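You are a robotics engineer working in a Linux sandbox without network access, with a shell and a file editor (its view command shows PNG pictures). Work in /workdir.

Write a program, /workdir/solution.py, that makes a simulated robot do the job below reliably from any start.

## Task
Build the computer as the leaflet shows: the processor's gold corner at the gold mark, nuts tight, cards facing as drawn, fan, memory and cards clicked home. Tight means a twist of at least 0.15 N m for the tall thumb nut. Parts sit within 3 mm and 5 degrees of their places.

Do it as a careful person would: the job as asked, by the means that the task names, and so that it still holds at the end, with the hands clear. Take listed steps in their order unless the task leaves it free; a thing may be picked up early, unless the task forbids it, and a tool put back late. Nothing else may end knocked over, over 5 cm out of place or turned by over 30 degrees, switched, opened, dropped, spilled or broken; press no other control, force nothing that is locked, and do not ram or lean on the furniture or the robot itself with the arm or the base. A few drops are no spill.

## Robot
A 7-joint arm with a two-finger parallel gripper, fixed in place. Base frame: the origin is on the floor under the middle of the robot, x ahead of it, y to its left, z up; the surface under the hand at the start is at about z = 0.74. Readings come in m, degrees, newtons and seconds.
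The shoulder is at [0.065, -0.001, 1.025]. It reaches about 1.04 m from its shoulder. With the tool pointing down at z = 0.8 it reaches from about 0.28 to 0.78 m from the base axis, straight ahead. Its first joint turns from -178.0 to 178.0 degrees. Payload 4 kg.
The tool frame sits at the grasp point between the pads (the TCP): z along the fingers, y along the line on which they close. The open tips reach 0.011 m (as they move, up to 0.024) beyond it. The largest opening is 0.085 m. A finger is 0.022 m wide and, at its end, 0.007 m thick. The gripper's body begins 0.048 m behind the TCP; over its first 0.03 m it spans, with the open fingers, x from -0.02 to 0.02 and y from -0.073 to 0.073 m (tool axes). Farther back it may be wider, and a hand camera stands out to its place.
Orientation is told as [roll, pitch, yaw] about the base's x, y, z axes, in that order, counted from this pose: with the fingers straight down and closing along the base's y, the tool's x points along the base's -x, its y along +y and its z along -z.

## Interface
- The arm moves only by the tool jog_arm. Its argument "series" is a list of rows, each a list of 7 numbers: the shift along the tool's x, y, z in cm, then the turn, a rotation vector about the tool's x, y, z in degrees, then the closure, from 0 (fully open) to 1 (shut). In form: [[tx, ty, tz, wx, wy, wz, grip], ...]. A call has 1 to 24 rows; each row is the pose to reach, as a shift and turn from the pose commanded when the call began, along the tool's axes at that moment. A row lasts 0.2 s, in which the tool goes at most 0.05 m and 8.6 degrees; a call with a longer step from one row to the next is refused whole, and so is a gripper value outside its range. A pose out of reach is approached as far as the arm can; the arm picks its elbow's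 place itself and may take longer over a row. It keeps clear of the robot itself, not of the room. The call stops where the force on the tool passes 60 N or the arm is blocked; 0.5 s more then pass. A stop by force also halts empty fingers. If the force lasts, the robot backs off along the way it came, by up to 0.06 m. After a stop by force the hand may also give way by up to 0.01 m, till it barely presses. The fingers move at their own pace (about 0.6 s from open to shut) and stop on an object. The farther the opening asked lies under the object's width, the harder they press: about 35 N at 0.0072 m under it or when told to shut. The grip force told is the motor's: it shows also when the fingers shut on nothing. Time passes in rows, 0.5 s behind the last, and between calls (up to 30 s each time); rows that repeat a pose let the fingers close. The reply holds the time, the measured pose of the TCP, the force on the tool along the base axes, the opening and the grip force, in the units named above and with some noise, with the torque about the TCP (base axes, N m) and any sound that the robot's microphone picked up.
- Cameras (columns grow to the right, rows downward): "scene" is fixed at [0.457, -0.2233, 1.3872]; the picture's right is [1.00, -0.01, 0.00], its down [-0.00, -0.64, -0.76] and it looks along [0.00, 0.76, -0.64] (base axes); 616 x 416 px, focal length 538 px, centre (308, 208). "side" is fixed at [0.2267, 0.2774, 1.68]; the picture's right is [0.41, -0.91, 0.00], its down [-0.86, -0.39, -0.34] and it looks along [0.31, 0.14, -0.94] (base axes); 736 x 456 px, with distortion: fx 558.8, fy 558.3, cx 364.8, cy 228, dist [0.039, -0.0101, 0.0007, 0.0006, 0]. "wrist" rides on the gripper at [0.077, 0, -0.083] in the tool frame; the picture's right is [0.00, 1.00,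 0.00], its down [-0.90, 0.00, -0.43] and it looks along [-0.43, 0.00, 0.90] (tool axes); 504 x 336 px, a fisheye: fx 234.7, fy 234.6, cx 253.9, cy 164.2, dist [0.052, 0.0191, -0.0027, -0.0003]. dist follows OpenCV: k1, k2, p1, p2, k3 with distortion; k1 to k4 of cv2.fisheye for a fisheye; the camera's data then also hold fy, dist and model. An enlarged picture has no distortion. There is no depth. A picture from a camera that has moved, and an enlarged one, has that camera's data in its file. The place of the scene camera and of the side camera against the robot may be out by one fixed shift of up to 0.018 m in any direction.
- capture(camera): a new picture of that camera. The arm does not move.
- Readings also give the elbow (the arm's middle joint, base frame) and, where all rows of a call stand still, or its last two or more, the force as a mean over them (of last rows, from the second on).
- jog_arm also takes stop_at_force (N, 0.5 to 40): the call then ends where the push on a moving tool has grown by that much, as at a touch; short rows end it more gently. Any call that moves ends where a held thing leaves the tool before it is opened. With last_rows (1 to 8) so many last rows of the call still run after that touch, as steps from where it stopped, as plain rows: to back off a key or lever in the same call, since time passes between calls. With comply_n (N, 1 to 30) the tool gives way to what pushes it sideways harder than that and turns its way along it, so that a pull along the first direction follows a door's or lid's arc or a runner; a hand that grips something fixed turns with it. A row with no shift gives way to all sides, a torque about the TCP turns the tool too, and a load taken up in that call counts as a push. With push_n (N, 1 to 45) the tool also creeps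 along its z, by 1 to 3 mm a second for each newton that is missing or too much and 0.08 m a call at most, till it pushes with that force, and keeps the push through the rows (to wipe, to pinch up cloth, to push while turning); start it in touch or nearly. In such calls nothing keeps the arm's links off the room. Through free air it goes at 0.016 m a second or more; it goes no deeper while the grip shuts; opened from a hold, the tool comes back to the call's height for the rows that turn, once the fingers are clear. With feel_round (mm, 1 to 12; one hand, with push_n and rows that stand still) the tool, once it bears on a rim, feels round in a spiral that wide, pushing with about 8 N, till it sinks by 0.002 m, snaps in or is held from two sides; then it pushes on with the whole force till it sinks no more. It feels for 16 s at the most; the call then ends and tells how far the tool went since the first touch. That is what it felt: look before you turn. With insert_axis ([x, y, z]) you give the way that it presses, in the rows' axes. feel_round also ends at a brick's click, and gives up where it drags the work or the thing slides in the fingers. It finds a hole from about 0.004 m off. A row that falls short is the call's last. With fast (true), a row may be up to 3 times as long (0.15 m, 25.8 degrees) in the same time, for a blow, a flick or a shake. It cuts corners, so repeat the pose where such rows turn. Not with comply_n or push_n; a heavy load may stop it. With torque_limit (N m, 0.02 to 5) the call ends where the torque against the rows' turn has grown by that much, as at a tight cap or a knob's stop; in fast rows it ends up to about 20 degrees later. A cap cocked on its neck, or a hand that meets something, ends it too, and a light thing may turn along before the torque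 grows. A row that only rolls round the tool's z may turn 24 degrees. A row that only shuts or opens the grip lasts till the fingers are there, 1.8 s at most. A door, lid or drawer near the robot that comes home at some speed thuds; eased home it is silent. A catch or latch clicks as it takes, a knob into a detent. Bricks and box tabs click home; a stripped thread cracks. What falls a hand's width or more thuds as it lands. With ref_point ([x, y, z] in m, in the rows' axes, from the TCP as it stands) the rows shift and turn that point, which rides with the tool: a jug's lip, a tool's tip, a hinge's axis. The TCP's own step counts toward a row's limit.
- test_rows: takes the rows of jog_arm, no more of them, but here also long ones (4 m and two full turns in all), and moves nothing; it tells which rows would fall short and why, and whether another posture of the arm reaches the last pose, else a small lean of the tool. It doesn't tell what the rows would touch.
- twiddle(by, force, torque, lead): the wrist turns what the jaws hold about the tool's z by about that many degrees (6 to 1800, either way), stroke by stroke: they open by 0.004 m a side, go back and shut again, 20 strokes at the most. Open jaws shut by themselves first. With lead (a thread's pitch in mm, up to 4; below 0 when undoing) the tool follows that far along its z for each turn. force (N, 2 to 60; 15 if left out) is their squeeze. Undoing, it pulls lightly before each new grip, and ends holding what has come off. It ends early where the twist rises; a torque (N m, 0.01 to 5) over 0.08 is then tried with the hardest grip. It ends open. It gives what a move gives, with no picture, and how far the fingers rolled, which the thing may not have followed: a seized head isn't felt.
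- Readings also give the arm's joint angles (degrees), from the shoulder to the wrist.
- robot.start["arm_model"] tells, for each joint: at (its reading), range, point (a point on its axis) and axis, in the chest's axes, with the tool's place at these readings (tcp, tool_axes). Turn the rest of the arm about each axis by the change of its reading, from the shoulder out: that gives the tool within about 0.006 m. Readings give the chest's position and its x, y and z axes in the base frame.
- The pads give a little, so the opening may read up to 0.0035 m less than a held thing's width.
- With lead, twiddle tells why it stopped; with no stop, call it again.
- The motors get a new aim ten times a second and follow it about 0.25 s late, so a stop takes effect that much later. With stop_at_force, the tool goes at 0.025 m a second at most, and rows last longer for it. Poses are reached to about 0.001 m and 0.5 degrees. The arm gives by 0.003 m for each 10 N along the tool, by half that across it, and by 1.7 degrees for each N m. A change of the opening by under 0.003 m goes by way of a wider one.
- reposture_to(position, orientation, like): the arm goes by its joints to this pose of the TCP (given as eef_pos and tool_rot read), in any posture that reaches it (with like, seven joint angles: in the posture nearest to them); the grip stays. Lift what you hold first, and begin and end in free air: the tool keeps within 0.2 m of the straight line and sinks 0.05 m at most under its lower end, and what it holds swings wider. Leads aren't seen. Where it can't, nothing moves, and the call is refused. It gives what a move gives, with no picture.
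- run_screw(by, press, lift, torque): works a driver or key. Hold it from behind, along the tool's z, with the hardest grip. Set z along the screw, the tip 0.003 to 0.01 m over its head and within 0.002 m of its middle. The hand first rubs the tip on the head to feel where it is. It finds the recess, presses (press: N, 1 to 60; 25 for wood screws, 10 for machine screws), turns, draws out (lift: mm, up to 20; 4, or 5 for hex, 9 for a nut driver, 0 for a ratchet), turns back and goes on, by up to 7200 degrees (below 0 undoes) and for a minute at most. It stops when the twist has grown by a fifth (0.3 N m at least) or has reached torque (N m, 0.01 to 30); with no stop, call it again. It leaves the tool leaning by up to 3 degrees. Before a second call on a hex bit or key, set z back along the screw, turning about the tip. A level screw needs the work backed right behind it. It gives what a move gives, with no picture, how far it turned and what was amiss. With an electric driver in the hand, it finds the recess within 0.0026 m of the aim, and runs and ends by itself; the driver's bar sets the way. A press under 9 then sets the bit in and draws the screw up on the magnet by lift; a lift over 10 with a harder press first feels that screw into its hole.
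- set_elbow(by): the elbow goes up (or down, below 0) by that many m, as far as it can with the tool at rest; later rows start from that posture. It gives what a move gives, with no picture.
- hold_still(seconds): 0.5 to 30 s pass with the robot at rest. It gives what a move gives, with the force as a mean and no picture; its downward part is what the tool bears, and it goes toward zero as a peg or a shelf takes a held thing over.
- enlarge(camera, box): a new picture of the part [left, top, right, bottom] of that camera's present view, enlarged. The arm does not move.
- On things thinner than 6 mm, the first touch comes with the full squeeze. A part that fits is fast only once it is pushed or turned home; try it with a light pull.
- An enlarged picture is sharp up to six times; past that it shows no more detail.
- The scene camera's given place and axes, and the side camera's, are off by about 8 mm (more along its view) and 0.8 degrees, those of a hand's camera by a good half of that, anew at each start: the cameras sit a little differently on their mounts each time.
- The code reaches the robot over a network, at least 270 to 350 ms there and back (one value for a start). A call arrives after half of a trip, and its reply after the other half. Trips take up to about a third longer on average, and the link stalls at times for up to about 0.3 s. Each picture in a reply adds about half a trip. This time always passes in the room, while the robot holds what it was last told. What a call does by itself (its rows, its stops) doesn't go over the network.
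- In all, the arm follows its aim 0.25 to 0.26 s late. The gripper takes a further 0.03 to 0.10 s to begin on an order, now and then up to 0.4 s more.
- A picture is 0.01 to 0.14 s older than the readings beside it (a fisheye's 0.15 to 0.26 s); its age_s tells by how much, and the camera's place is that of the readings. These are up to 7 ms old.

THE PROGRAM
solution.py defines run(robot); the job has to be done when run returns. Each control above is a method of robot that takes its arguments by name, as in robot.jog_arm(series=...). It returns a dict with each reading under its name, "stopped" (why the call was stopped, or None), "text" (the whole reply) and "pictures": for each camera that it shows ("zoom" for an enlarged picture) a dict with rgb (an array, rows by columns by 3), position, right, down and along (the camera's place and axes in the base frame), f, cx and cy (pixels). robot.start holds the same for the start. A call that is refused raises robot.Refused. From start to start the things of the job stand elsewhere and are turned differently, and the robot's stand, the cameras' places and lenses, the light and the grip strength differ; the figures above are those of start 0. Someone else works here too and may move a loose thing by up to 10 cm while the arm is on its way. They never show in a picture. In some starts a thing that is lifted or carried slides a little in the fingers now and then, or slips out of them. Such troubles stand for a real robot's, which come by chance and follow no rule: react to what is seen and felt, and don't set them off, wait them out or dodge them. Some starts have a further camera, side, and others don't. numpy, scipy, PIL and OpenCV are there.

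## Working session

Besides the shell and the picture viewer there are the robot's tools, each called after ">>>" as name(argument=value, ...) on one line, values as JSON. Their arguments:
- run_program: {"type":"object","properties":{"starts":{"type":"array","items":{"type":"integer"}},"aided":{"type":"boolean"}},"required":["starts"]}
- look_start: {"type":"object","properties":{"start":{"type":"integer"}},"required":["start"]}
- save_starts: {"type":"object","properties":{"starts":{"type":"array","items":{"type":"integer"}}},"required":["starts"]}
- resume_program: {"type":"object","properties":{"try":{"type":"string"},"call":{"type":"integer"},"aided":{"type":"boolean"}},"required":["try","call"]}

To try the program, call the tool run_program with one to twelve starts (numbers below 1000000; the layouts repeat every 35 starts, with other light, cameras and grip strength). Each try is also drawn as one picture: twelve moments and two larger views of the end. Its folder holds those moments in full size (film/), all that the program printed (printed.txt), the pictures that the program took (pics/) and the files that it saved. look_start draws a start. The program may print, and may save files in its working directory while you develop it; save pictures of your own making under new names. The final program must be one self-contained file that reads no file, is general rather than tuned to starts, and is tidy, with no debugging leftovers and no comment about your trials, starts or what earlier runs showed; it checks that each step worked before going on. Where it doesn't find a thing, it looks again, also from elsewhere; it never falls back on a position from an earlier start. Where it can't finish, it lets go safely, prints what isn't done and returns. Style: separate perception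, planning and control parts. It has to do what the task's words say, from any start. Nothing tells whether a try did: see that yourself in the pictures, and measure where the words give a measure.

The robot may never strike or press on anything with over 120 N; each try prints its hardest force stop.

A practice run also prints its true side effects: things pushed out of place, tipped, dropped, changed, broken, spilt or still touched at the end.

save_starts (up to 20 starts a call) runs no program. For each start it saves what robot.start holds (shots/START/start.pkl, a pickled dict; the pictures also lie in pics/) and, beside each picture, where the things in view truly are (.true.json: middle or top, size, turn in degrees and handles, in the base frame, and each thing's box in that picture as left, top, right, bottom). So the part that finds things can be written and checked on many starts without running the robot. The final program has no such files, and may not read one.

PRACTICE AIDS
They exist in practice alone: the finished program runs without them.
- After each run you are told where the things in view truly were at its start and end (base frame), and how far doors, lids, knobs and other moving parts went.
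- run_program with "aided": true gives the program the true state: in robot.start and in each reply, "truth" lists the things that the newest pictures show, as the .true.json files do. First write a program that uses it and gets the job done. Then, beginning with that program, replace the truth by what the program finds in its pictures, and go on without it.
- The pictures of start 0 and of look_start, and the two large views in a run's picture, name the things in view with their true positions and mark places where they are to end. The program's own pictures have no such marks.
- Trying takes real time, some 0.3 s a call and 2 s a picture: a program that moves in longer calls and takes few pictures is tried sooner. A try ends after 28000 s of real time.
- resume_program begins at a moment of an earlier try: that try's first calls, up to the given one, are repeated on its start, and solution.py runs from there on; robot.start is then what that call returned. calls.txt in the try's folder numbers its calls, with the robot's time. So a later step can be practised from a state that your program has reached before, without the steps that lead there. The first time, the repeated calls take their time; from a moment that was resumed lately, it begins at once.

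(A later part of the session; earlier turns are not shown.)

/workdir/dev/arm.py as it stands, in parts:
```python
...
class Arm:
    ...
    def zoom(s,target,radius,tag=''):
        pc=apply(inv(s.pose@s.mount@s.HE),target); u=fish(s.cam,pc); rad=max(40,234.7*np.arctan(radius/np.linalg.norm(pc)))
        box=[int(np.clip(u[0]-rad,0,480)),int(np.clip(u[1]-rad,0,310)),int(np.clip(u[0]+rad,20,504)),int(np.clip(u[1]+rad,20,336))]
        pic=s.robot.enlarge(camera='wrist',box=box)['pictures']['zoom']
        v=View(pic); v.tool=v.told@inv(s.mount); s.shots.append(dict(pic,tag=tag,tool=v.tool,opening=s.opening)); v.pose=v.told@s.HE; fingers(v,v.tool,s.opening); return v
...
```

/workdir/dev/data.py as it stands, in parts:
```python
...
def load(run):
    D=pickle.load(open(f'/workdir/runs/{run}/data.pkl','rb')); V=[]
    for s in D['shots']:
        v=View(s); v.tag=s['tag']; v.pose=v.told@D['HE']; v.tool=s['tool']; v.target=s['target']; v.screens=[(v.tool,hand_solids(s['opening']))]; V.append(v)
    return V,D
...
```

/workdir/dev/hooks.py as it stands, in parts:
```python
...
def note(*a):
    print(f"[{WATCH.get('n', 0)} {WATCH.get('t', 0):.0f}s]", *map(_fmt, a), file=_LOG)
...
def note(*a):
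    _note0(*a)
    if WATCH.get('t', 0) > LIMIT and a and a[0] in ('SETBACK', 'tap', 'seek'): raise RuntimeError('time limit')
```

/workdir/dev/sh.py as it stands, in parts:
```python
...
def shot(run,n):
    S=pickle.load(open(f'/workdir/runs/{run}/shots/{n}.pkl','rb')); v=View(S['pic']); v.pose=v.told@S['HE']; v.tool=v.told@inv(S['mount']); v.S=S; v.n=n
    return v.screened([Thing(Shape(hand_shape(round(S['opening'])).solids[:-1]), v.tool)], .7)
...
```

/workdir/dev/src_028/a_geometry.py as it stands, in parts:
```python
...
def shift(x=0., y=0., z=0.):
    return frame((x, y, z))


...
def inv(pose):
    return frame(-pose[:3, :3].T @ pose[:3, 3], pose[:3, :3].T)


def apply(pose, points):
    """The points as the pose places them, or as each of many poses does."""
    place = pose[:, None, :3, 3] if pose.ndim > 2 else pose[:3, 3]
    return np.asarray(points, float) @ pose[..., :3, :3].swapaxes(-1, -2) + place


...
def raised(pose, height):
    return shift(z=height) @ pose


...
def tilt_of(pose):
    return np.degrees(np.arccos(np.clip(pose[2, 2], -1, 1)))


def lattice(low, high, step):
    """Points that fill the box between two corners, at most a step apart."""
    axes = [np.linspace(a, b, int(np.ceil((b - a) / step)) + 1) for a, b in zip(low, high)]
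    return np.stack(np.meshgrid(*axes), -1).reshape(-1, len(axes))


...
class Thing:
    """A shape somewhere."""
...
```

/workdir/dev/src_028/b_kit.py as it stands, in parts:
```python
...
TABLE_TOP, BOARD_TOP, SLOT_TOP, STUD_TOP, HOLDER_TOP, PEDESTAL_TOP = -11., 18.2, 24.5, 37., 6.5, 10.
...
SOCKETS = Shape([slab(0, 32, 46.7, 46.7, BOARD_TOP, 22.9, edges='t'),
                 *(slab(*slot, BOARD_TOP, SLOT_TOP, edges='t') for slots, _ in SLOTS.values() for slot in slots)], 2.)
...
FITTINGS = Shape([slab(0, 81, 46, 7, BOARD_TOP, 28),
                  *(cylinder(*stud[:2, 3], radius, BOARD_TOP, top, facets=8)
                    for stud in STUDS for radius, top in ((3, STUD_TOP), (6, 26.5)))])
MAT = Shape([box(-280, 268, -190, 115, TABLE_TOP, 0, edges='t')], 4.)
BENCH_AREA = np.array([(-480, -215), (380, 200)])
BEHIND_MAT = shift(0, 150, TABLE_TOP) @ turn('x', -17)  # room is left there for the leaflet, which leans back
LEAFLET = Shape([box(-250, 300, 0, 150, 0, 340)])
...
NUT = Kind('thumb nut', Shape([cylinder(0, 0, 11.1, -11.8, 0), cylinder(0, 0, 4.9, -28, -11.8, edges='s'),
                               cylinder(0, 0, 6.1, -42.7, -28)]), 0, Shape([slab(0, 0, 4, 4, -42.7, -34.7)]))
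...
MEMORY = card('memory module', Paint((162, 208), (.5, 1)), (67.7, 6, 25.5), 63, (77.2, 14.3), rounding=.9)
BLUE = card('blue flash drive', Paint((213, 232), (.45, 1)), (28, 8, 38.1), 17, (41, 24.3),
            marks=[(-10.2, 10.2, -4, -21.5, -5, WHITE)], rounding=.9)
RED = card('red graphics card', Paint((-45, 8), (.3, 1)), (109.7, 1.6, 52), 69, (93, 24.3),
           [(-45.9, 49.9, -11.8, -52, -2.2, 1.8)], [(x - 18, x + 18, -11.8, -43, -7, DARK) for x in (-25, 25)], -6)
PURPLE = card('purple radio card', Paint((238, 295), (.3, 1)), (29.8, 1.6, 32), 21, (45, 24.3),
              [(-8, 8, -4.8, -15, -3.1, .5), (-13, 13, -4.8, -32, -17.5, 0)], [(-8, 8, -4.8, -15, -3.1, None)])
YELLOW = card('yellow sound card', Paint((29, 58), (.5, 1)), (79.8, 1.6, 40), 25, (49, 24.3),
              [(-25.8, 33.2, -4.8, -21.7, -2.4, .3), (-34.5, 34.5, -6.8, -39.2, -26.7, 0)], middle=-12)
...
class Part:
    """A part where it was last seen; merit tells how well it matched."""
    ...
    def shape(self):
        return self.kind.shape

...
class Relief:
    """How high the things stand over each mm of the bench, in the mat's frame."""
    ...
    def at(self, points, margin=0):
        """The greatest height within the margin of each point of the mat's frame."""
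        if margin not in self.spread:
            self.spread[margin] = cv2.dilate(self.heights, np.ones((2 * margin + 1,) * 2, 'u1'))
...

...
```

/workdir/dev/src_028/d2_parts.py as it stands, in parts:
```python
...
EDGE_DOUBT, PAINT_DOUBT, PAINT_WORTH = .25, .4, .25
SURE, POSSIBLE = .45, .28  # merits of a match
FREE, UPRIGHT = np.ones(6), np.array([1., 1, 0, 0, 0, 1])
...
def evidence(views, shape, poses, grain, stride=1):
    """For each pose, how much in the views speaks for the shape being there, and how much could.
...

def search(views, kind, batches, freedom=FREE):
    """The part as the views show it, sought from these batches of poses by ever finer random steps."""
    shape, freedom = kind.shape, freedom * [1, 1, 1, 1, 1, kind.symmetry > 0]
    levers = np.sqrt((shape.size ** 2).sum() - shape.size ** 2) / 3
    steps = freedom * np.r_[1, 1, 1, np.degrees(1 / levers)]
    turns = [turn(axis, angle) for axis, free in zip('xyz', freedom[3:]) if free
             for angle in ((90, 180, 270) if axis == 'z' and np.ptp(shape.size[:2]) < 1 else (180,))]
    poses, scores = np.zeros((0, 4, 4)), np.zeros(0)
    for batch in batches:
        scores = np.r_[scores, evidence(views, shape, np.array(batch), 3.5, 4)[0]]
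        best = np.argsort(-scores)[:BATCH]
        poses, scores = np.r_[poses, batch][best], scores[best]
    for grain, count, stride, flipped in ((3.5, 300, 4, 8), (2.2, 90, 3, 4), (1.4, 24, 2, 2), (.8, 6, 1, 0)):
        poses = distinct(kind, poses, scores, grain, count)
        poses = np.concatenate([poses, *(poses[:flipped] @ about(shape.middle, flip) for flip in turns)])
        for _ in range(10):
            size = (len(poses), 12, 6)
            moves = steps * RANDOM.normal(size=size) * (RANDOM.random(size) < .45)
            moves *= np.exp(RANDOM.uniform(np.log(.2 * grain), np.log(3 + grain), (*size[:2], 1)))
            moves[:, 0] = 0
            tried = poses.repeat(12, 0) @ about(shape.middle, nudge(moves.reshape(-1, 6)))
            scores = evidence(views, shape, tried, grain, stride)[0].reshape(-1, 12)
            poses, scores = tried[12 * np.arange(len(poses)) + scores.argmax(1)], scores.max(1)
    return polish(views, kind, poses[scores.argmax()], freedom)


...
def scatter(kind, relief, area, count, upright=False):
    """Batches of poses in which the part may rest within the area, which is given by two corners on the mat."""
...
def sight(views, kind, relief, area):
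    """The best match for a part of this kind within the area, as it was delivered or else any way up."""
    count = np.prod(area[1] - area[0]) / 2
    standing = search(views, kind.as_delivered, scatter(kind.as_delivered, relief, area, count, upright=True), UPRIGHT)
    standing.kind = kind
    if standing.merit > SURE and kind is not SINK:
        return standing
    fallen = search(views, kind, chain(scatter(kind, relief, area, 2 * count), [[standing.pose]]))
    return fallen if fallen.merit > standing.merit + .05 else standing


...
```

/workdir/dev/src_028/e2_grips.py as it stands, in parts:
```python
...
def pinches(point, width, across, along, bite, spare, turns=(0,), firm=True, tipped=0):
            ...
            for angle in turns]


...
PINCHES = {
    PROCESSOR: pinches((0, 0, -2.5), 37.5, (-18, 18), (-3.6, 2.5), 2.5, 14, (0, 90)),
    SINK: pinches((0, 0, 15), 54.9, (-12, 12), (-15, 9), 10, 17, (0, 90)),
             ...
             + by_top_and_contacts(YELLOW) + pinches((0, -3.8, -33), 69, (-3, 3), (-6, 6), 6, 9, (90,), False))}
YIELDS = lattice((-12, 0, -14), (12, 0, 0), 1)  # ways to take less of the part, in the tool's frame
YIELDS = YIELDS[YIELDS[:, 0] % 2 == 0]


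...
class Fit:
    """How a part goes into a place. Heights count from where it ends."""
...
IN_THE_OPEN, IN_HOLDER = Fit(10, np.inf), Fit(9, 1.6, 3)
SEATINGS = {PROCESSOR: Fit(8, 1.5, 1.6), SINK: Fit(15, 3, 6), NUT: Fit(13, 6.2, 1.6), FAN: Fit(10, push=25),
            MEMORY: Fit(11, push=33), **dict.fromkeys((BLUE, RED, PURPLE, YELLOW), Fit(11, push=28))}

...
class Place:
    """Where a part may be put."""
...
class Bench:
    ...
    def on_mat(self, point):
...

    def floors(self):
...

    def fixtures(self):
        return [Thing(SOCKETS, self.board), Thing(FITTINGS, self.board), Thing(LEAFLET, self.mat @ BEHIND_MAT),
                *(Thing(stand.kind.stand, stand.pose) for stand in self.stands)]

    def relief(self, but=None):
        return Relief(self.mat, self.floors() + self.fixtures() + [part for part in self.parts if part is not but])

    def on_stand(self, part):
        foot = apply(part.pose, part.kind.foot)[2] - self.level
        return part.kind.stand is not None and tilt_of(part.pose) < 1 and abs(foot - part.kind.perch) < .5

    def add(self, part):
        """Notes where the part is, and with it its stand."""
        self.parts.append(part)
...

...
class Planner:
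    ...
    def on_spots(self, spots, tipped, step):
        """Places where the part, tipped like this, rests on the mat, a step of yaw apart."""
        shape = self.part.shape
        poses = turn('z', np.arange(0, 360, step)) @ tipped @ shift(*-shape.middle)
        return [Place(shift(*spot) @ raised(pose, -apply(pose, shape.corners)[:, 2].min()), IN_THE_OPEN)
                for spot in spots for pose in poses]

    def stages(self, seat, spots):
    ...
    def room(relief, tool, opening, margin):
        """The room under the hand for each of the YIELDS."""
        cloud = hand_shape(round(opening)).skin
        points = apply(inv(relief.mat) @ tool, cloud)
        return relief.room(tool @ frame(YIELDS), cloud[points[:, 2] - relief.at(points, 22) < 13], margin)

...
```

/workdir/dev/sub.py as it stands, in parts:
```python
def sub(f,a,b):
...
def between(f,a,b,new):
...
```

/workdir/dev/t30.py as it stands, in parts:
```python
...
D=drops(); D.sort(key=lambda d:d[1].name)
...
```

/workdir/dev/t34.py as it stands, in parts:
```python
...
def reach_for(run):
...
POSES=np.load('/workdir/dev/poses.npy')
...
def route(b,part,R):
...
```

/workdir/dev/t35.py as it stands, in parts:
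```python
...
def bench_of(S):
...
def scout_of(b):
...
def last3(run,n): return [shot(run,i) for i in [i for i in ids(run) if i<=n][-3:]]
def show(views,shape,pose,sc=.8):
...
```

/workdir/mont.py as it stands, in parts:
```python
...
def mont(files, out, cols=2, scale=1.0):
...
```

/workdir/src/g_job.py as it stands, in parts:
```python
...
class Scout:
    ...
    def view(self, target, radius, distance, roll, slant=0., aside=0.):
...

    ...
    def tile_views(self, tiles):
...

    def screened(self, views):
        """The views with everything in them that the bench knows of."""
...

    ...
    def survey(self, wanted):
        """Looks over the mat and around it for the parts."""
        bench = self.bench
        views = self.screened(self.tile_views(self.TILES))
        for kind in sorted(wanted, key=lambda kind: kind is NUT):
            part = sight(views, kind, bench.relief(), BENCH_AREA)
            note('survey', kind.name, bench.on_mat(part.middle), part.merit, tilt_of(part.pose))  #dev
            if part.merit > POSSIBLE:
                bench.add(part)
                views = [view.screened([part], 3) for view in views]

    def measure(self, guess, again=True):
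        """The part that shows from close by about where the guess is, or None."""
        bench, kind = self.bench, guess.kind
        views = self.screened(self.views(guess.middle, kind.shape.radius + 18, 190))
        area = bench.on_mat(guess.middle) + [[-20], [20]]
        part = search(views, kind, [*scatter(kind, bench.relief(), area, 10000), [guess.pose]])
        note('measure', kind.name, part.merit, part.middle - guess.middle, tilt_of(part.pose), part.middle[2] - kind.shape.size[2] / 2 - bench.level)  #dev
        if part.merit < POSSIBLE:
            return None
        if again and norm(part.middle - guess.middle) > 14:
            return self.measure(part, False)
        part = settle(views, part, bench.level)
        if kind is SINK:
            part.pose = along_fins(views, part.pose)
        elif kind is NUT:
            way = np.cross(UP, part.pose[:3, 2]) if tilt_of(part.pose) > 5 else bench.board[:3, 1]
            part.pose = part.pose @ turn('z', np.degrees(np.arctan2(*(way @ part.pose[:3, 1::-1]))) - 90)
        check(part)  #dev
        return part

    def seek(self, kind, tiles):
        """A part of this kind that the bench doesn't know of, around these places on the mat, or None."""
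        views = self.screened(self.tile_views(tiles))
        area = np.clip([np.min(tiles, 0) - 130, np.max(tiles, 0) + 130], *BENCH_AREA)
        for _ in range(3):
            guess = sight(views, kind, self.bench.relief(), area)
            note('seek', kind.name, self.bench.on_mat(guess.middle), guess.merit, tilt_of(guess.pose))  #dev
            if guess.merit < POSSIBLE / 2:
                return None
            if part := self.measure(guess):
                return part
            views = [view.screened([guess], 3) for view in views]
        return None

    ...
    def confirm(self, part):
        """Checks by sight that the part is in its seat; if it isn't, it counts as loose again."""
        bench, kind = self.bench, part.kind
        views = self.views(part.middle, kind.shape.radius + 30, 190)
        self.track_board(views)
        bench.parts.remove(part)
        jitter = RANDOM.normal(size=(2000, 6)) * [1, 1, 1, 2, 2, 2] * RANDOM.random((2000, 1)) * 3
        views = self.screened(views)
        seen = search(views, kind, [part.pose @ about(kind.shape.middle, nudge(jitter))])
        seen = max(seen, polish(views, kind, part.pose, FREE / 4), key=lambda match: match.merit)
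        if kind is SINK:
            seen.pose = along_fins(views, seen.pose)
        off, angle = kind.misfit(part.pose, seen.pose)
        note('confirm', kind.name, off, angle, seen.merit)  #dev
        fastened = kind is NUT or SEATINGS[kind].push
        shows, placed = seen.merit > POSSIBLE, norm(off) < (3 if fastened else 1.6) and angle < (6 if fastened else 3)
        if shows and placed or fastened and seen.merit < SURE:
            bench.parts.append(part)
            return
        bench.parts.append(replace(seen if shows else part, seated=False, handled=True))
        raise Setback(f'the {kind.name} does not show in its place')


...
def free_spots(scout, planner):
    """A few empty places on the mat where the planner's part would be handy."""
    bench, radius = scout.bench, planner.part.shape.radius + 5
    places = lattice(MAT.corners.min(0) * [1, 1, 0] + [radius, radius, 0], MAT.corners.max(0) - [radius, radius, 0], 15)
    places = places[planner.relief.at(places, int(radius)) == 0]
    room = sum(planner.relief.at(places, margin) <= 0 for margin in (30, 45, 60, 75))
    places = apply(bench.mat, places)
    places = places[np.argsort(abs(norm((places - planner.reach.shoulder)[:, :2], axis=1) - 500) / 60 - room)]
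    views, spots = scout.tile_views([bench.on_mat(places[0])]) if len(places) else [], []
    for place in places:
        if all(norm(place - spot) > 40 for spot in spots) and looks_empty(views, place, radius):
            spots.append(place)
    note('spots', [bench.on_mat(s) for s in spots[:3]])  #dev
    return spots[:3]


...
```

```bash
cd /workdir; grep -h survey runs/028_*/log.txt | sed 's/.*survey //; s/\[.*\]//' | awk '{m=$(NF-1); $NF=""; $(NF-1)=""; k=$0; if(m<0.55) lo[k]=lo[k]" "m; n[k]++} END{for(k in n) print k, n[k], "low:", lo[k]}'; echo; grep -h " measure " runs/028_*/log.txt | sed 's/.*measure //; s/\[.*//' | awk '{m=$NF; $NF=""; k=$0; if(m<0.5) lo[k]=lo[k]" "m; n[k]++} END{for(k in n) print k, n[k], "low:", lo[k]}'; grep -n "spots\|SETB\|measure red\|seek red" runs/028_start151/log.txt | cut -c1-160 | head -30; sed -n '/== processor/,/== heat/p' runs/028_start156/log.txt | grep -v "board" | cut -c1-150 | head -60
```

```text
purple radio card   12 low:  0.39 0.54 0.52 0.53
processor   12 low: 
red graphics card   12 low: 
yellow sound card   12 low: 
heat sink   12 low: 
fan   12 low:  0.41 0.49 0.50 0.50 0.51 0.48 0.49 0.44 0.49 0.47 0.50 0.50
blue flash drive   12 low: 
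memory module   48 low:  0.54
thumb nut   48 low:  0.44 0.35 0.51 0.26 0.54 0.48 0.53 0.54 0.53 0.54 0.48 0.52 0.50 0.54 0.52 0.34 0.53 0.53 0.51 0.51 0.50 0.54 0.52

thumb nut  97 low:  0.46 0.06 0.15 0.07 0.43 0.40 0.09 0.29 0.27 0.12 0.26 0.27 0.23 0.08 0.38 0.17 0.25 0.49 0.28 0.30 0.29 0.30 0.31 0.19 0.45 0.09 0.43
purple radio card  10 low: 
processor  15 low: 
heat sink  22 low: 
fan  18 low: 
memory module  60 low:  0.47
blue flash drive  11 low: 
yellow sound card  12 low: 
red graphics card  16 low: 
84:[216 985s] spots [array([-236.1,  -88.3]), array([-191.6,  -88.3]), array([-236.1, -131.9])]
91:[243 1058s] spots [array([-221.2,  -88.3]), array([-191.6, -117.4]), array([-176.7,  -73.8])]
212:[473 1726s] measure red graphics card 0.82 [-0.2 -0.2 -0.3] 0.07 1.18
218:[481 1748s] SETBACK the part slipped out of the fingers
220:[490 1768s] seek red graphics card [158.4 -58.7] 0.60 80.87
221:[496 1782s] measure red graphics card 0.87 [ 0.1  0.2 -0. ] 80.57 -18.23
223:[496 1782s] spots []
224:[496 1782s] SETBACK there is no way to take the red graphics card
226:[509 1814s] measure red graphics card 0.87 [-0.1 -0.1 -0.1] 80.80 -18.30
228:[509 1814s] spots []
229:[509 1814s] SETBACK there is no way to take the red graphics card
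230:[516 1832s] measure red graphics card 0.87 [0.1 0.1 0.1] 81.05 -18.17
232:[516 1832s] spots []
233:[516 1832s] SETBACK there is no way to take the red graphics card
235:[529 1864s] measure red graphics card 0.86 [ 0.  -0.  -0.2] 81.08 -18.35
237:[529 1864s] spots []
238:[529 1864s] SETBACK there is no way to take the red graphics card
239:[536 1882s] measure red graphics card 0.87 [-0.   0.   0.2] 81.14 -18.14
241:[536 1882s] spots []
242:[536 1882s] SETBACK there is no way to take the red graphics card
244:[549 1913s] measure red graphics card 0.87 [-0.1 -0.1  0.2] 80.54 -17.90
246:[549 1913s] spots []
247:[549 1913s] SETBACK there is no way to take the red graphics card
[47 95s] == processor
[53 137s] measure processor 0.84 [-0.1  0.  -0.1] 0.16 9.91
[53 137s]   true off [ 0.4 -1.  -0.4] tilt 0.00 0
[53 137s] plan 1 lean 0.00 0.00 to [-0. 32.] 0.00 area 65.00
[56 146s] hover [-0. -0.  0.] 0.78 0.42
[58 151s] grip [ 0.3 -0.2 -0.4  0.4 -0.  -0.1] [ 0.2 -0.3 -0.6  0.4 -0.  -0.1] 37.70 22.80 [-0.  -0.3  0.1]
[61 158s]   stopped jog_arm stopped in row 10: the held thing left the tool; the commanded pose is now the measured one
[61 158s] SETBACK the part slipped out of the fingers
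[68 175s] seek processor [-27.2 -35.5] 0.67 0.00
[74 187s] measure processor 0.79 [ 0.  -0.1 -0.4] 0.31 24.11
[74 187s]   true off [ 0.1 -0.7 -0.3] tilt 0.31 0
[74 187s] plan 1 lean 0.31 0.00 to [-0. 32.] 0.00 area 65.00
[77 197s] hover [-0.1 -0.1  0. ] 0.69 0.51
[79 202s] grip [ 0.7 -0.6  0.7 -0.   0.1 -0.1] [ 0.6 -0.5  0.5  0.4 -0.1 -0.1] 37.50 22.20 [0.  0.  0.1]
[84 209s]   in hand proces [ 0.7  0.4 -0.6] tilt 0 0.16
[86 216s] tap [0 0] [-0.  -0.2  1.9  0.2  0.1  0.1] [-0.6  0.6  1.3]
[89 224s] tap [1.4 0. ] [ 0.9  0.1  1.7 -0.3  0.  -0.4] [-0.3  0.4  0. ]
[92 230s] tap [0.7 1.2] [1.2 1.1 1.5 0.1 0.1 0.1] [0.5 0.5 0.9]
[95 237s] tap [-0.7  1.2] [-0.4  1.7  2.1 -0.3 -0.   0.1] [-0.3 -1.1  0.5]
[98 243s] tap [-1.4  0. ] [-1.4  0.1  1.5  0.1  0.1 -0.4] [-0.5 -0.8  0.1]
[101 250s] tap [-0.7 -1.2] [-1.  -2.   1.7 -0.3 -0.   0.1] [-0.2 -0.5  0.3]
[104 257s] tap [ 0.7 -1.2] [ 0.5 -0.9  1.8  0.1  0.1  0.1] [ 0.9  0.7 -0.2]
[107 264s] tap [2.7 0. ] [ 3.3 -0.5  1.8 -0.3 -0.1  0.1] [-1.2  0.5  0. ]
[110 271s] tap [1.1 2.5] [ 0.7  3.   1.9  0.3 -0.3 -0.4] [-0.4 -0.5  1.4]
[113 277s] tap [-1.8  2. ] [-1.6  0.9  1.5 -0.3 -0.1  0.1] [ 0.8 -1.   0.6]
[116 284s] tap [-2.6 -0.8] [-2.4 -0.5  2.1  0.   0.4  0.1] [1.  0.  0.4]
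[119 292s] tap [-0.4 -2.7] [ 0.1 -2.1  1.9 -0.2 -0.2 -0.4] [0.7 0.7 1.5]
[122 298s] tap [ 2.3 -1.5] [ 2.1 -1.6  2.2  0.3  0.   0.1] [-0.2  0.2  0.1]
[125 305s] tap [2.3 1.5] [ 1.9  1.6  2.2 -0.4  0.2  0.1] [-1.1 -0.7  1.8]
[128 311s] tap [-0.4  2.7] [-0.4  3.   2.1 -0.2 -0.2  0.1] [ 0.2 -0.4  0.3]
[131 318s] tap [-2.6  0.8] [-3.1  1.4  2.4  0.  -0.1 -0.2] [ 0.7  0.4 -0.3]
[134 325s] tap [-1.8 -2. ] [-1.2 -1.9  1.5  0.  -0.1 -0.2] [ 0.6 -0.5  0. ]
[137 332s] tap [ 1.1 -2.5] [ 1.  -2.6  2.2  0.  -0.1  0.3] [0.5 0.6 0.1]
[138 334s] SETBACK the processor does not go into its place
[144 349s] tap [0 0] [ 0.1 -0.2 -0.   0.1  0.1 -0. ] [-0.3 -1.1 -0.2]
[159 381s] measure processor 0.79 [ 0.3 -0.2  0.2] 0.30 24.29
[159 381s]   true off [ 0.4 -0.8 -0.1] tilt 0.30 0
[159 381s] plan 1 lean 5.29 5.00 to [-0.  31.9] 0.00 area 70.50
[162 390s] hover [0.1 0.5 0. ] 0.78 0.61
[164 395s] grip [ 0.5  0.6  0.7 -0.1  0.1  0. ] [ 0.7  0.7  0.3 -0.1  0.1  0. ] 37.60 22.70 [ 0.1  0.3 -0.1]
[169 402s]   in hand proces [ 0.9  0.2 -0.5] tilt 0 0.35
[171 409s] tap [0 0] [-0.2 -0.2  2.6  0.  -0.2  0.1] [-0.3 -0.8  1.5]
[174 415s] tap [1.4 0. ] [ 1.3 -0.2  2.5 -0.2  0.2 -0.4] [-0.2  1.1  0. ]
[177 422s] tap [0.7 1.2] [ 1.   1.8  2.6  0.  -0.2  0.1] [-0.3 -1.1  0.9]
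[180 428s] tap [-0.7  1.2] [-0.6  1.4  2.5  0.2  0.   0.1] [-0.2  0.6  0.1]
[183 434s] tap [-1.4  0. ] [-1.5 -0.3  2.6  0.1  0.4  0. ] [0.2 0.8 0.3]
[186 440s] tap [-0.7 -1.2] [-0.9 -0.3  2.5 -0.2 -0.2  0.1] [-0.1 -0.2  0.4]
[189 446s] tap [ 0.7 -1.2] [ 0.6 -1.8  2.4 -0.2 -0.2  0.1] [-0.2  0.1  0.8]
[192 453s] tap [2.7 0. ] [ 2.6 -0.1  2.5  0.1  0.2 -0.2] [-1.5  0.5  0.1]
[195 460s] tap [1.1 2.5] [ 1.3  2.5  2.4  0.2  0.2 -0.2] [-0.7  0.2  0.8]
[198 466s] tap [-1.8  2. ] [-2.3  2.   2.4 -0.3 -0.   0.3] [-0.6 -0.5  1.1]
[201 473s] tap [-2.6 -0.8] [-2.4 -0.5  2.5  0.  -0.3 -0.1] [-0.8 -0.3  0.1]
[204 480s] tap [-0.4 -2.7] [-1.2 -2.4  2.6  0.2  0.3 -0.1] [ 0.2 -1.2  0.8]
[207 487s] tap [ 2.3 -1.5] [ 2.4 -1.7  2.6 -0.1 -0.3  0.4] [-0.6  0.9  0.1]
[210 493s] tap [2.3 1.5] [ 2.4  1.4  2.3 -0.3  0.1 -0.1] [0.  0.  1.1]
[213 500s] tap [-0.4  2.7] [-0.1  2.9  2.5  0.4 -0.1 -0.1] [0.4 0.  1.7]
[216 507s] tap [-2.6  0.8] [-2.2  0.6  2.5 -0.2  0.1 -0.1] [-0.1  0.1  1.1]
[219 514s] tap [-1.8 -2. ] [-2.2 -2.4  2.7 -0.3  0.1  0.4] [-0.5 -0.4  0.9]
[222 520s] tap [ 1.1 -2.5] [ 0.4 -1.7  2.4  0.4 -0.1 -0.1] [ 0.6 -0.9  1.3]
[223 522s] SETBACK the processor does not go into its place
```

```bash
cd /workdir/dev; cat t40.py; cat t34.py | head -60; cat > t47.py <<'E'
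from t35 import *
vs=last3('028_start151',496); b=bench_of(vs[0].S); sc=scout_of(b)
g=sight(sc.screened(vs),RED,b.relief(),np.array([(140,-80),(180,-40)])); print(g.merit,b.on_mat(g.middle),(inv(b.mat)@g.pose).round(2))
pickle.dump((b.mat,b.board,g.pose),open('red151.pkl','wb'))
mont(show(vs,RED.shape,g.pose),'/workdir/v/a.png',3,1)
R=b.relief(); radius=RED.shape.radius+5; print(radius)
places = lattice(MAT.corners.min(0) * [1, 1, 0] + [radius, radius, 0], MAT.corners.max(0) - [radius, radius, 0], 15)
print((R.at(places,int(radius))==0).sum())
H=R.heights[150:600,250:950]; cv2.imwrite('/workdir/v/b.png',np.clip((H[::-1]+15)*2.5,0,255).astype('u1'))
E
python t47.py
```

```text
from t34 import *
def why(i):
    run,k,ns,c=D[i]; b=bench_for(run,shot(run,ns[0]).S); P=POSES[i]
    if k is NUT:
        way=np.cross(UP,P[:3,2]) if tilt_of(P)>5 else b.board[:3,1]; P=P@turn('z',np.degrees(np.arctan2(*(way@P[:3,1::-1])))-90)
    part=Part(k,P); b.parts.append(part); R=reach_for(run); pl=Planner(R,b,part); wp=Relief(b.mat,[part],pl.relief.heights)
    print(i,k.name,'tilt %.0f'%tilt_of(P),'near',[(p.kind.name[:4],int(norm(p.middle-part.middle)),int(tilt_of(p.pose))) for p in b.parts if p is not part and norm(p.middle-part.middle)<50])
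    for j,pinch in enumerate(PINCHES[k]):
        out=[]
        for lean in range(-180,180,10):
            r=[]
            for side in (0,180):
                st=pinch.stance(lean,side); tool=P@st
                if pl.strain(tool)==np.inf: continue
                area=pinch.grasp(st@frame(YIELDS)); ok=area>=4
                own=pl.room(wp,tool,pinch.opening,1)>=.3; cl=pl.crowding(tool,pinch.width)<np.inf
                r.append('R' if not pl.can_work_at(tool) else 'o' if not (ok&own).any() else 'c' if not (ok&own&cl).any() else '%d'%area[ok&own&cl].max())
            if r: out.append(f"{lean}({180-tilt_of(tool):.0f}):{'/'.join(r)}")
        if out: print('  p',j,' '.join(out))
for i in map(int,sys.argv[1:]): why(i)
from t30 import *
HOMES=[(MEMORY,x,65,90) for x in (145,182,219,256)]+[(RED,196,-28.4,0),(YELLOW,187,-88,0),(BLUE,220,-150,0),(PURPLE,135,-152,0)]
def stands(mat): return [Part(k,mat@shift(x,y,k.perch+k.height)@turn('z',a)@shift(*-k.shape.middle*[1,1,0])) for k,x,y,a in HOMES]
def bench_for(run,S):
    b=Bench(S['board']); b.stands=stands(b.mat)
    b.parts=[Part(KINDS[k],P,seated=s) for k,P,s,h in S['parts'] if k in KINDS]
    return b
def reach_for(run):
    s=int(run.split('start')[1]); return Reach(pickle.load(open(f'/workdir/shots/{s%35}/start.pkl','rb')))
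POSES=np.load('/workdir/dev/poses.npy')
def setup(i):
    run,k,ns,c=D[i]; b=bench_for(run,shot(run,ns[0]).S); P=POSES[i]
    if k is NUT:
        way=np.cross(UP,P[:3,2]) if tilt_of(P)>5 else b.board[:3,1]; P=P@turn('z',np.degrees(np.arctan2(*(way@P[:3,1::-1])))-90)
    part=Part(k,P); b.parts.append(part); return b,part,reach_for(run)
class Blind:
    def __init__(s,b): s.bench=b
    def tile_views(s,t): return []
g_job.looks_empty=lambda *a:True; g_job.note=lambda *a:None
def route(b,part,R):
    k=part.kind; t0=time.time(); all_=[s for kk,s in leaflet_steps(raised(SOCKET,BOARD_TOP)) if kk is k]
    seats=[s for s in all_ if not b.occupant(k,s)]
    if not seats: seats=all_; b.parts.remove(b.occupant(k,seats[0]))
    txt=f'{k.name[:4]} t{tilt_of(part.pose):.0f}'
    for step in range(5):
        pl=Planner(R,b,part)
        tr=pl.first_move(pl.stages(b.board@seats[0],[])) or pl.first_move(pl.stages(b.board@seats[0],free_spots(Blind(b),pl)))
        if not tr: txt+=' NONE'; break
        txt+=f" | p{PINCHES[k].index(tr.pinch)} {180-tilt_of(part.pose@inv(tr.held)):.0f}>{180-tilt_of(tr.goal.pose@inv(tr.held)):.0f} a{tr.pinch.grasp(inv(tr.held)[None])[0]:.0f} "+('seat' if tr.goal.is_seat else '%.0f,%.0f t%.0f'%(*b.on_mat(tr.goal.pose[:3,3]),tilt_of(tr.goal.pose)))
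        if tr.goal.is_seat: break
        part.pose=tr.goal.pose
    return txt+f' {time.time()-t0:.1f}s'
def one(i): return f'{i} '+route(*setup(i))
if __name__=='__main__':
    with Pool(2) as P:
        for r in P.imap(one,[int(a) for a in sys.argv[1:]] or range(len(D))): print(r)
0.8706944741623069 [158.4 -58.4] [[  1.   -0.   -0.  158.3]
 [ -0.    0.2  -1.  -85.6]
 [  0.    1.    0.2  20.4]
 [  0.    0.    0.    1. ]]
67.13262025699544
0
```

View /workdir/v/a.png

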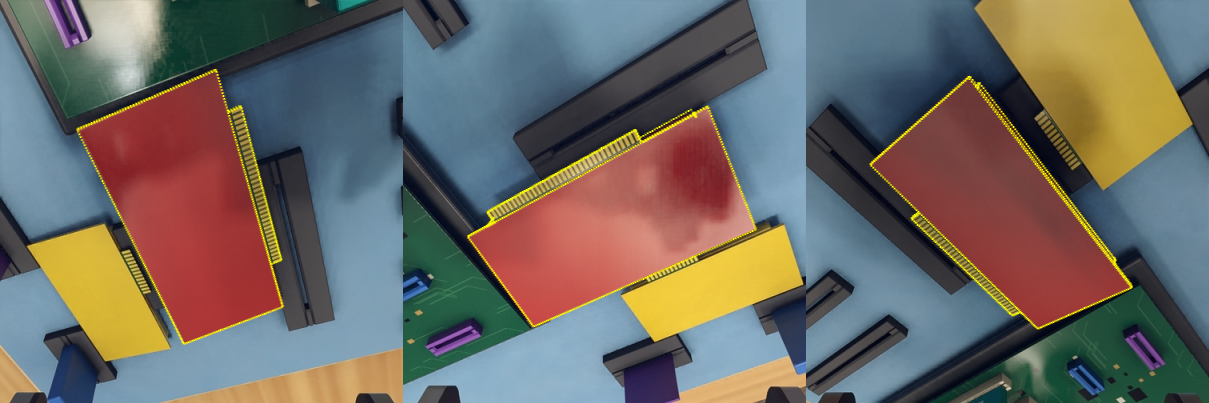

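View /workdir/v/b.png

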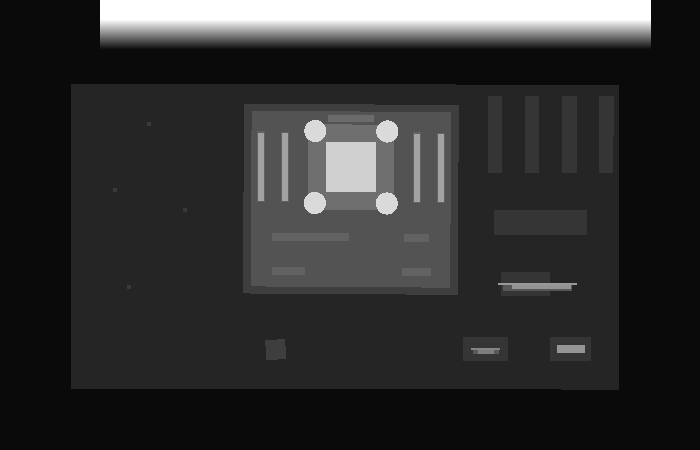

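```bash
cd /workdir; ls v | head -50; ls runs/003_start0/pics | head -20; grep -l -i leaflet runs/00*/solution.py | head
```

```text
a.png
b.png
c.png
000_scene.json
000_scene.png
000_side.json
000_side.png
000_wrist.json
000_wrist.png
001_zoom.json
001_zoom.png
002_zoom.json
002_zoom.png
003_zoom.json
003_zoom.png
004_zoom.json
004_zoom.png
005_zoom.json
005_zoom.png
006_zoom.json
006_zoom.png
007_zoom.json
007_zoom.png
```

View /workdir/start0/pics/000_scene.png

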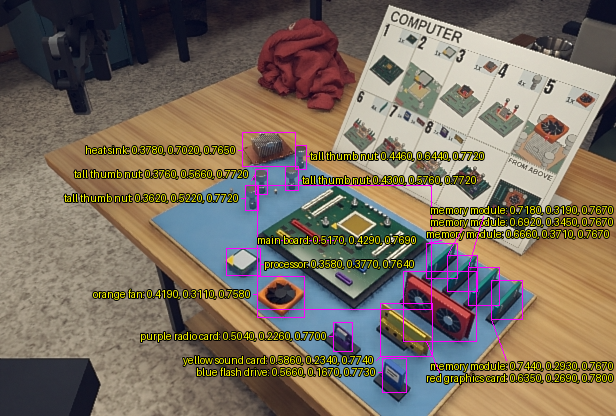

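```bash
cd /workdir; python - <<'E'
import cv2,glob,numpy as np
F=sorted(glob.glob('runs/003_start0/pics/*zoom.png')); print(len(F))
ims=[cv2.resize(cv2.imread(f),(400,300)) for f in F[:12]]
while len(ims)%4: ims.append(np.zeros_like(ims[0]))
cv2.imwrite('v/a.png',np.vstack([np.hstack(ims[i:i+4]) for i in range(0,len(ims),4)]))
E
```

```text
16
```

View /workdir/v/a.png

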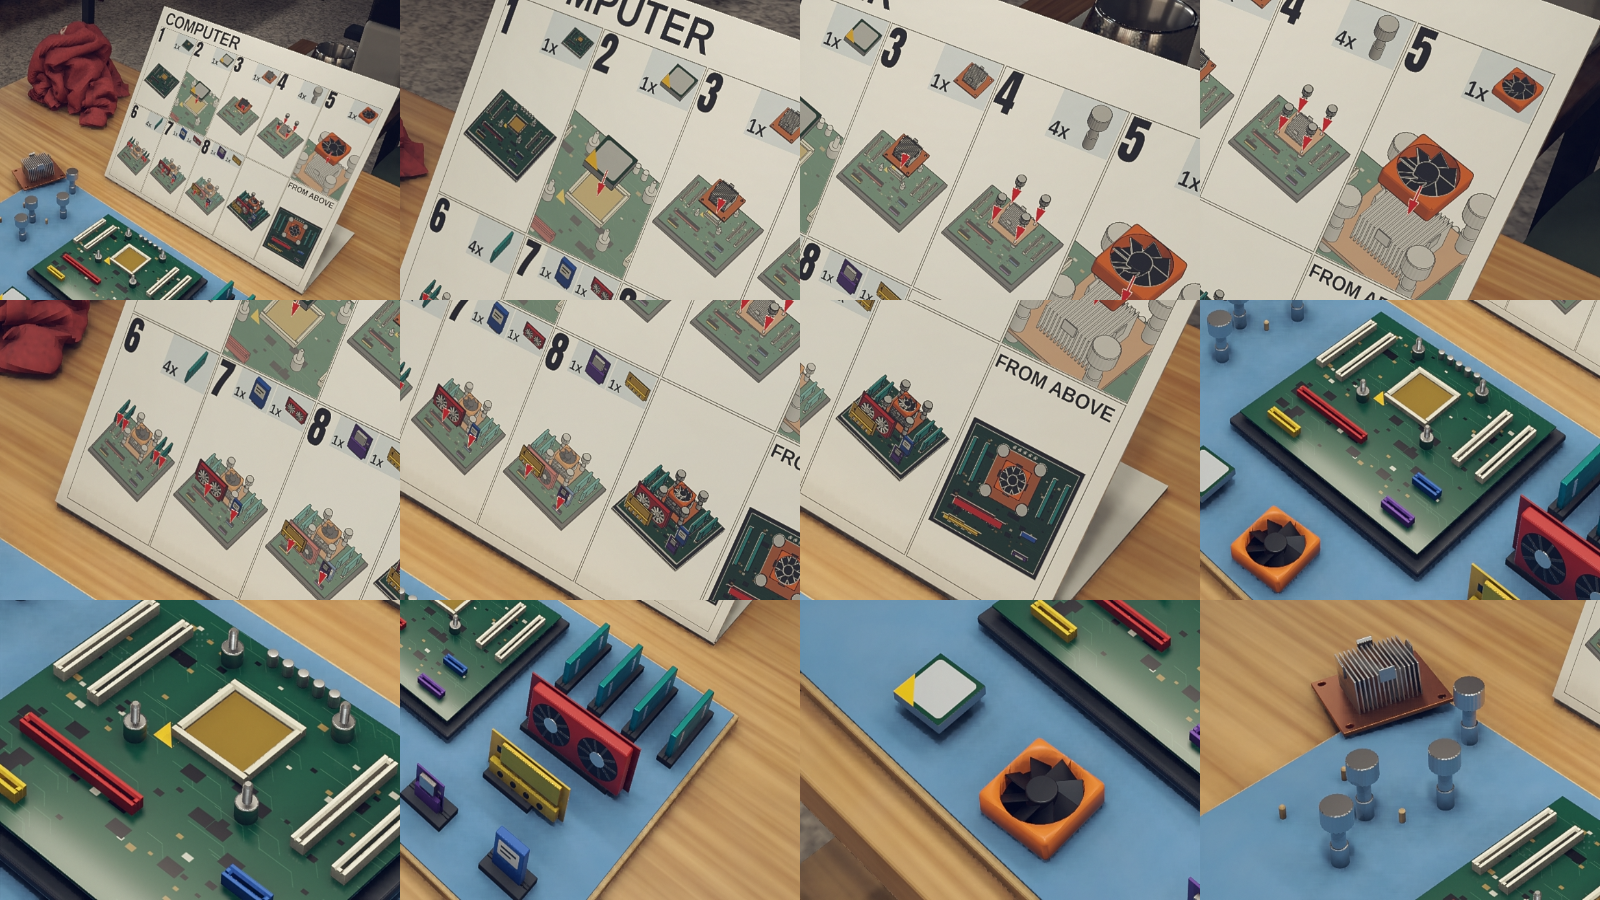

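```bash
cd /workdir/dev; python - <<'E'
from sub import *
# --- plausibility of poses
sub('d2_parts.py','''def search(views, kind, batches, freedom=FREE):
    """The part as the views show it, sought from these batches of poses by ever finer random steps."""
    shape, freedom = kind.shape, freedom * [1, 1, 1, 1, 1, kind.symmetry > 0]
''','''def can_rest(shape, poses, relief):
    """In which poses the shape neither floats nor is sunk into the table."""
    poses = inv(relief.mat) @ poses
    low = (poses[:, 2, :3] @ shape.corners.T).min(1) + poses[:, 2, 3]
    return (low > TABLE_TOP - 4) & (low < relief.at(apply(poses, [shape.middle])[:, 0], int(shape.radius)) + 14)


def search(views, kind, relief, batches, freedom=FREE):
    """The part as the views show it, sought from these batches of poses by ever finer random steps."""
    shape, freedom = kind.shape, freedom * [1, 1, 1, 1, 1, kind.symmetry > 0]
''')
sub('d2_parts.py','''            scores = evidence(views, shape, tried, grain, stride)[0].reshape(-1, 12)
''','''            scores = (evidence(views, shape, tried, grain, stride)[0] - 1e4 * ~can_rest(shape, tried, relief)).reshape(-1, 12)
''')
sub('d2_parts.py','''    standing = search(views, kind.as_delivered, scatter(kind.as_delivered, relief, area, count, upright=True), UPRIGHT)
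''','''    standing = search(views, kind.as_delivered, relief, scatter(kind.as_delivered, relief, area, count, True), UPRIGHT)
''')
sub('d2_parts.py','search(views, kind, chain(','search(views, kind, relief, chain(')
sub('e2_grips.py','''        return [Thing(SOCKETS, self.board), Thing(FITTINGS, self.board), Thing(LEAFLET, self.mat @ BEHIND_MAT),
                *(Thing(stand.kind.stand, stand.pose) for stand in self.stands)]

    def relief(self, but=None):
        return Relief(self.mat, self.floors() + self.fixtures() + [part for part in self.parts if part is not but])
''','''        return [Thing(SOCKETS, self.board), Thing(FITTINGS, self.board),
                *(Thing(stand.kind.stand, stand.pose) for stand in self.stands)]

    def ground(self):
        """All that a part may lie on."""
        return Relief(self.mat, self.floors() + self.fixtures() + self.parts)

    def relief(self, but=None):
        """All that the hand has to keep clear of."""
        return Relief(self.mat, [*self.floors(), *self.fixtures(), Thing(LEAFLET, self.mat @ BEHIND_MAT),
                                 *(part for part in self.parts if part is not but)])
''')
between('g_job.py','''        views = self.screened(self.tile_views(self.TILES))
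        for kind in sorted(wanted''','''    def measure(self''','''        views, doubtful = self.screened(self.tile_views(self.TILES)), []
        for kind in sorted(wanted, key=lambda kind: kind is NUT):
            part = sight(views, kind, bench.ground(), BENCH_AREA)
            note('survey', kind.name, bench.on_mat(part.middle), part.merit, tilt_of(part.pose))  #dev
            if part.merit > POSSIBLE / 2:
                (bench.add if part.merit > LIKELY else doubtful.append)(part)
                views = [view.screened([part], 3) for view in views]
        for guess in doubtful:
            if part := self.measure(guess):
                bench.add(part)

''')
sub('d2_parts.py','SURE, POSSIBLE = .45, .28','SURE, LIKELY, POSSIBLE = .45, .38, .28')
sub('g_job.py','''        area = bench.on_mat(guess.middle) + [[-20], [20]]
        part = search(views, kind, [*scatter(kind, bench.relief(), area, 10000), [guess.pose]])
''','''        area, ground = bench.on_mat(guess.middle) + [[-20], [20]], bench.ground()
        part = search(views, kind, ground, [*scatter(kind, ground, area, 10000), [guess.pose]])
''')
sub('g_job.py','guess = sight(views, kind, self.bench.relief(), area)','guess = sight(views, kind, self.bench.ground(), area)')
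sub('g_job.py','seen = search(views, kind, [part.pose','seen = search(views, kind, bench.ground(), [part.pose')
# --- spots
sub('g_job.py','''    bench, radius = scout.bench, planner.part.shape.radius + 5
    places = lattice(MAT.corners.min(0) * [1, 1, 0] + [radius, radius, 0], MAT.corners.max(0) - [radius, radius, 0], 15)
    places = places[planner.relief.at(places, int(radius)) == 0]
''','''    bench, radius = scout.bench, min(planner.part.shape.radius + 5, 36)
    places = lattice(MAT.corners.min(0) * [1, 1, 0] + [radius, radius, 0], MAT.corners.max(0) - [radius, radius, 0], 15)
    places = places[planner.relief.at(places, int(radius)) == 0]
''')
sub('e2_grips.py','''        return [Place(shift(*spot) @ raised(pose, -apply(pose, shape.corners)[:, 2].min()), IN_THE_OPEN)
                for spot in spots for pose in poses]
''','''        poses = [shift(*spot) @ raised(pose, -apply(pose, shape.corners)[:, 2].min()) for spot in spots for pose in poses]
        return [Place(pose, IN_THE_OPEN) for pose in poses if self.relief.room(pose[None], shape.skin, 3)[0] > -3]
''')
sub('e2_grips.py','''YIELDS = lattice((-12, 0, -14), (12, 0, 0), 1)  # ways to take less of the part, in the tool's frame
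YIELDS = YIELDS[YIELDS[:, 0] % 2 == 0]
''','''YIELDS = lattice((-30, 0, -14), (30, 0, 0), 1)  # ways to take less of the part, in the tool's frame
YIELDS = YIELDS[np.isin(abs(YIELDS[:, 0]), (0, 2, 4, 6, 9, 12, 17, 23, 30))]
''')
sub('e2_grips.py','relief.at(points, 22) < 13','relief.at(points, 36) < 13')
sub('e2_grips.py','pinches((0, 0, -2.5), 37.5, (-18, 18), (-3.6, 2.5), 2.5, 14','pinches((0, 0, -2.5), 37.5, (-18, 18), (-3.6, 2.5), 2, 14')
sub('e2_grips.py','''            MEMORY: Fit(11, push=33), **dict.fromkeys((BLUE, RED, PURPLE, YELLOW), Fit(11, push=28))}''','''            MEMORY: Fit(11, push=33), **dict.fromkeys((BLUE, RED, PURPLE, YELLOW), Fit(11, push=28))}''')
E
python t34.py | grep -c . ; python t34.py | grep "NONE\|[0-9][0-9]\.[0-9]s" | cut -c1-150
```

```text
57
42 red  t81 NONE 11.7s
51 thum t82 NONE 8.2s
```

```bash
cd /workdir/dev; cat > t48.py <<'E'
from t34 import *
from t35 import bench_of,last3,show
vs=last3('028_start151',496); b=bench_of(vs[0].S); _,_,P=pickle.load(open('red151.pkl','rb')); part=Part(RED,P); b.parts.append(part)
print(route(b,part,reach_for('028_start151')))
ims=[]
for i in (42,51):
    run,k,ns,c=D[i]; ims+=show([shot(run,n) for n in ns[:3]],k.shape,POSES[i],.8); print(run,(inv(shot(run,ns[0]).S['board'])@POSES[i]).round(2))
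mont(ims,'/workdir/v/a.png',3,1)
E
python t48.py; python t40.py 42 51 | cut -c1-400
```

```text
red  t81 | p1 22>70 a54 164,-23 t90 | p0 55>35 a460 seat 5.6s
025_start16 [[  1.    0.   -0.  194.9]
 [ -0.    0.2  -1.  -85.5]
 [  0.    1.    0.2  20.3]
 [  0.    0.    0.    1. ]]
025_start8 [[  1.   -0.1  -0.1 -53.9]
 [ -0.1   0.1  -1.   -6. ]
 [  0.1   1.    0.1  31.5]
 [  0.    0.    0.    1. ]]
42 red graphics card tilt 81 near [('yell', 33, 0)]
  p 1 -180(9):o/o -170(14):o/o -160(22):o/o -150(31):o/o -140(41):o/o -130(51):o/o -120(60):o/o -110(70):o/o 110(70):R/R 120(60):o/o 130(51):o/o 140(41):o/o 150(31):o/o 160(22):o/o 170(14):o/o
51 thumb nut tilt 82 near []
  p 0 -150(68):R/R -140(58):R/R -130(48):R/R -120(38):R/R -110(28):R/R -100(18):o/R -90(8):o/R -80(2):o/R -70(12):o/R -60(22):o/R -50(32):o/R -40(42):o/R -30(52):o/R -20(62):o/R -10(72):o/R
  p 1 -150(72):R/R -140(63):R/R -130(55):R/R -120(47):R/R -110(41):R/R -100(35):o/R -90(31):o/R -80(30):o/R -70(32):o/R -60(36):o/R -50(42):o/R -40(49):o/R -30(57):o/R -20(65):o/R -10(74):o/R
  p 5 10(74):R/o 20(65):R/o 30(57):R/o 40(49):R/o 50(42):R/o 60(36):R/o 70(32):R/o 80(30):R/o 90(31):R/o 100(35):R/o 110(41):R/R 120(47):R/R 130(55):R/R 140(63):R/R 150(72):R/R
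  p 6 -150(68):R/R -140(58):R/R -130(48):R/R -120(38):R/R -110(28):R/R -100(18):R/R -90(8):o/R -80(2):o/R -70(12):o/R -60(22):o/R -50(32):o/R -40(42):o/R -30(52):o/R -20(62):o/R -10(72):o/R
```

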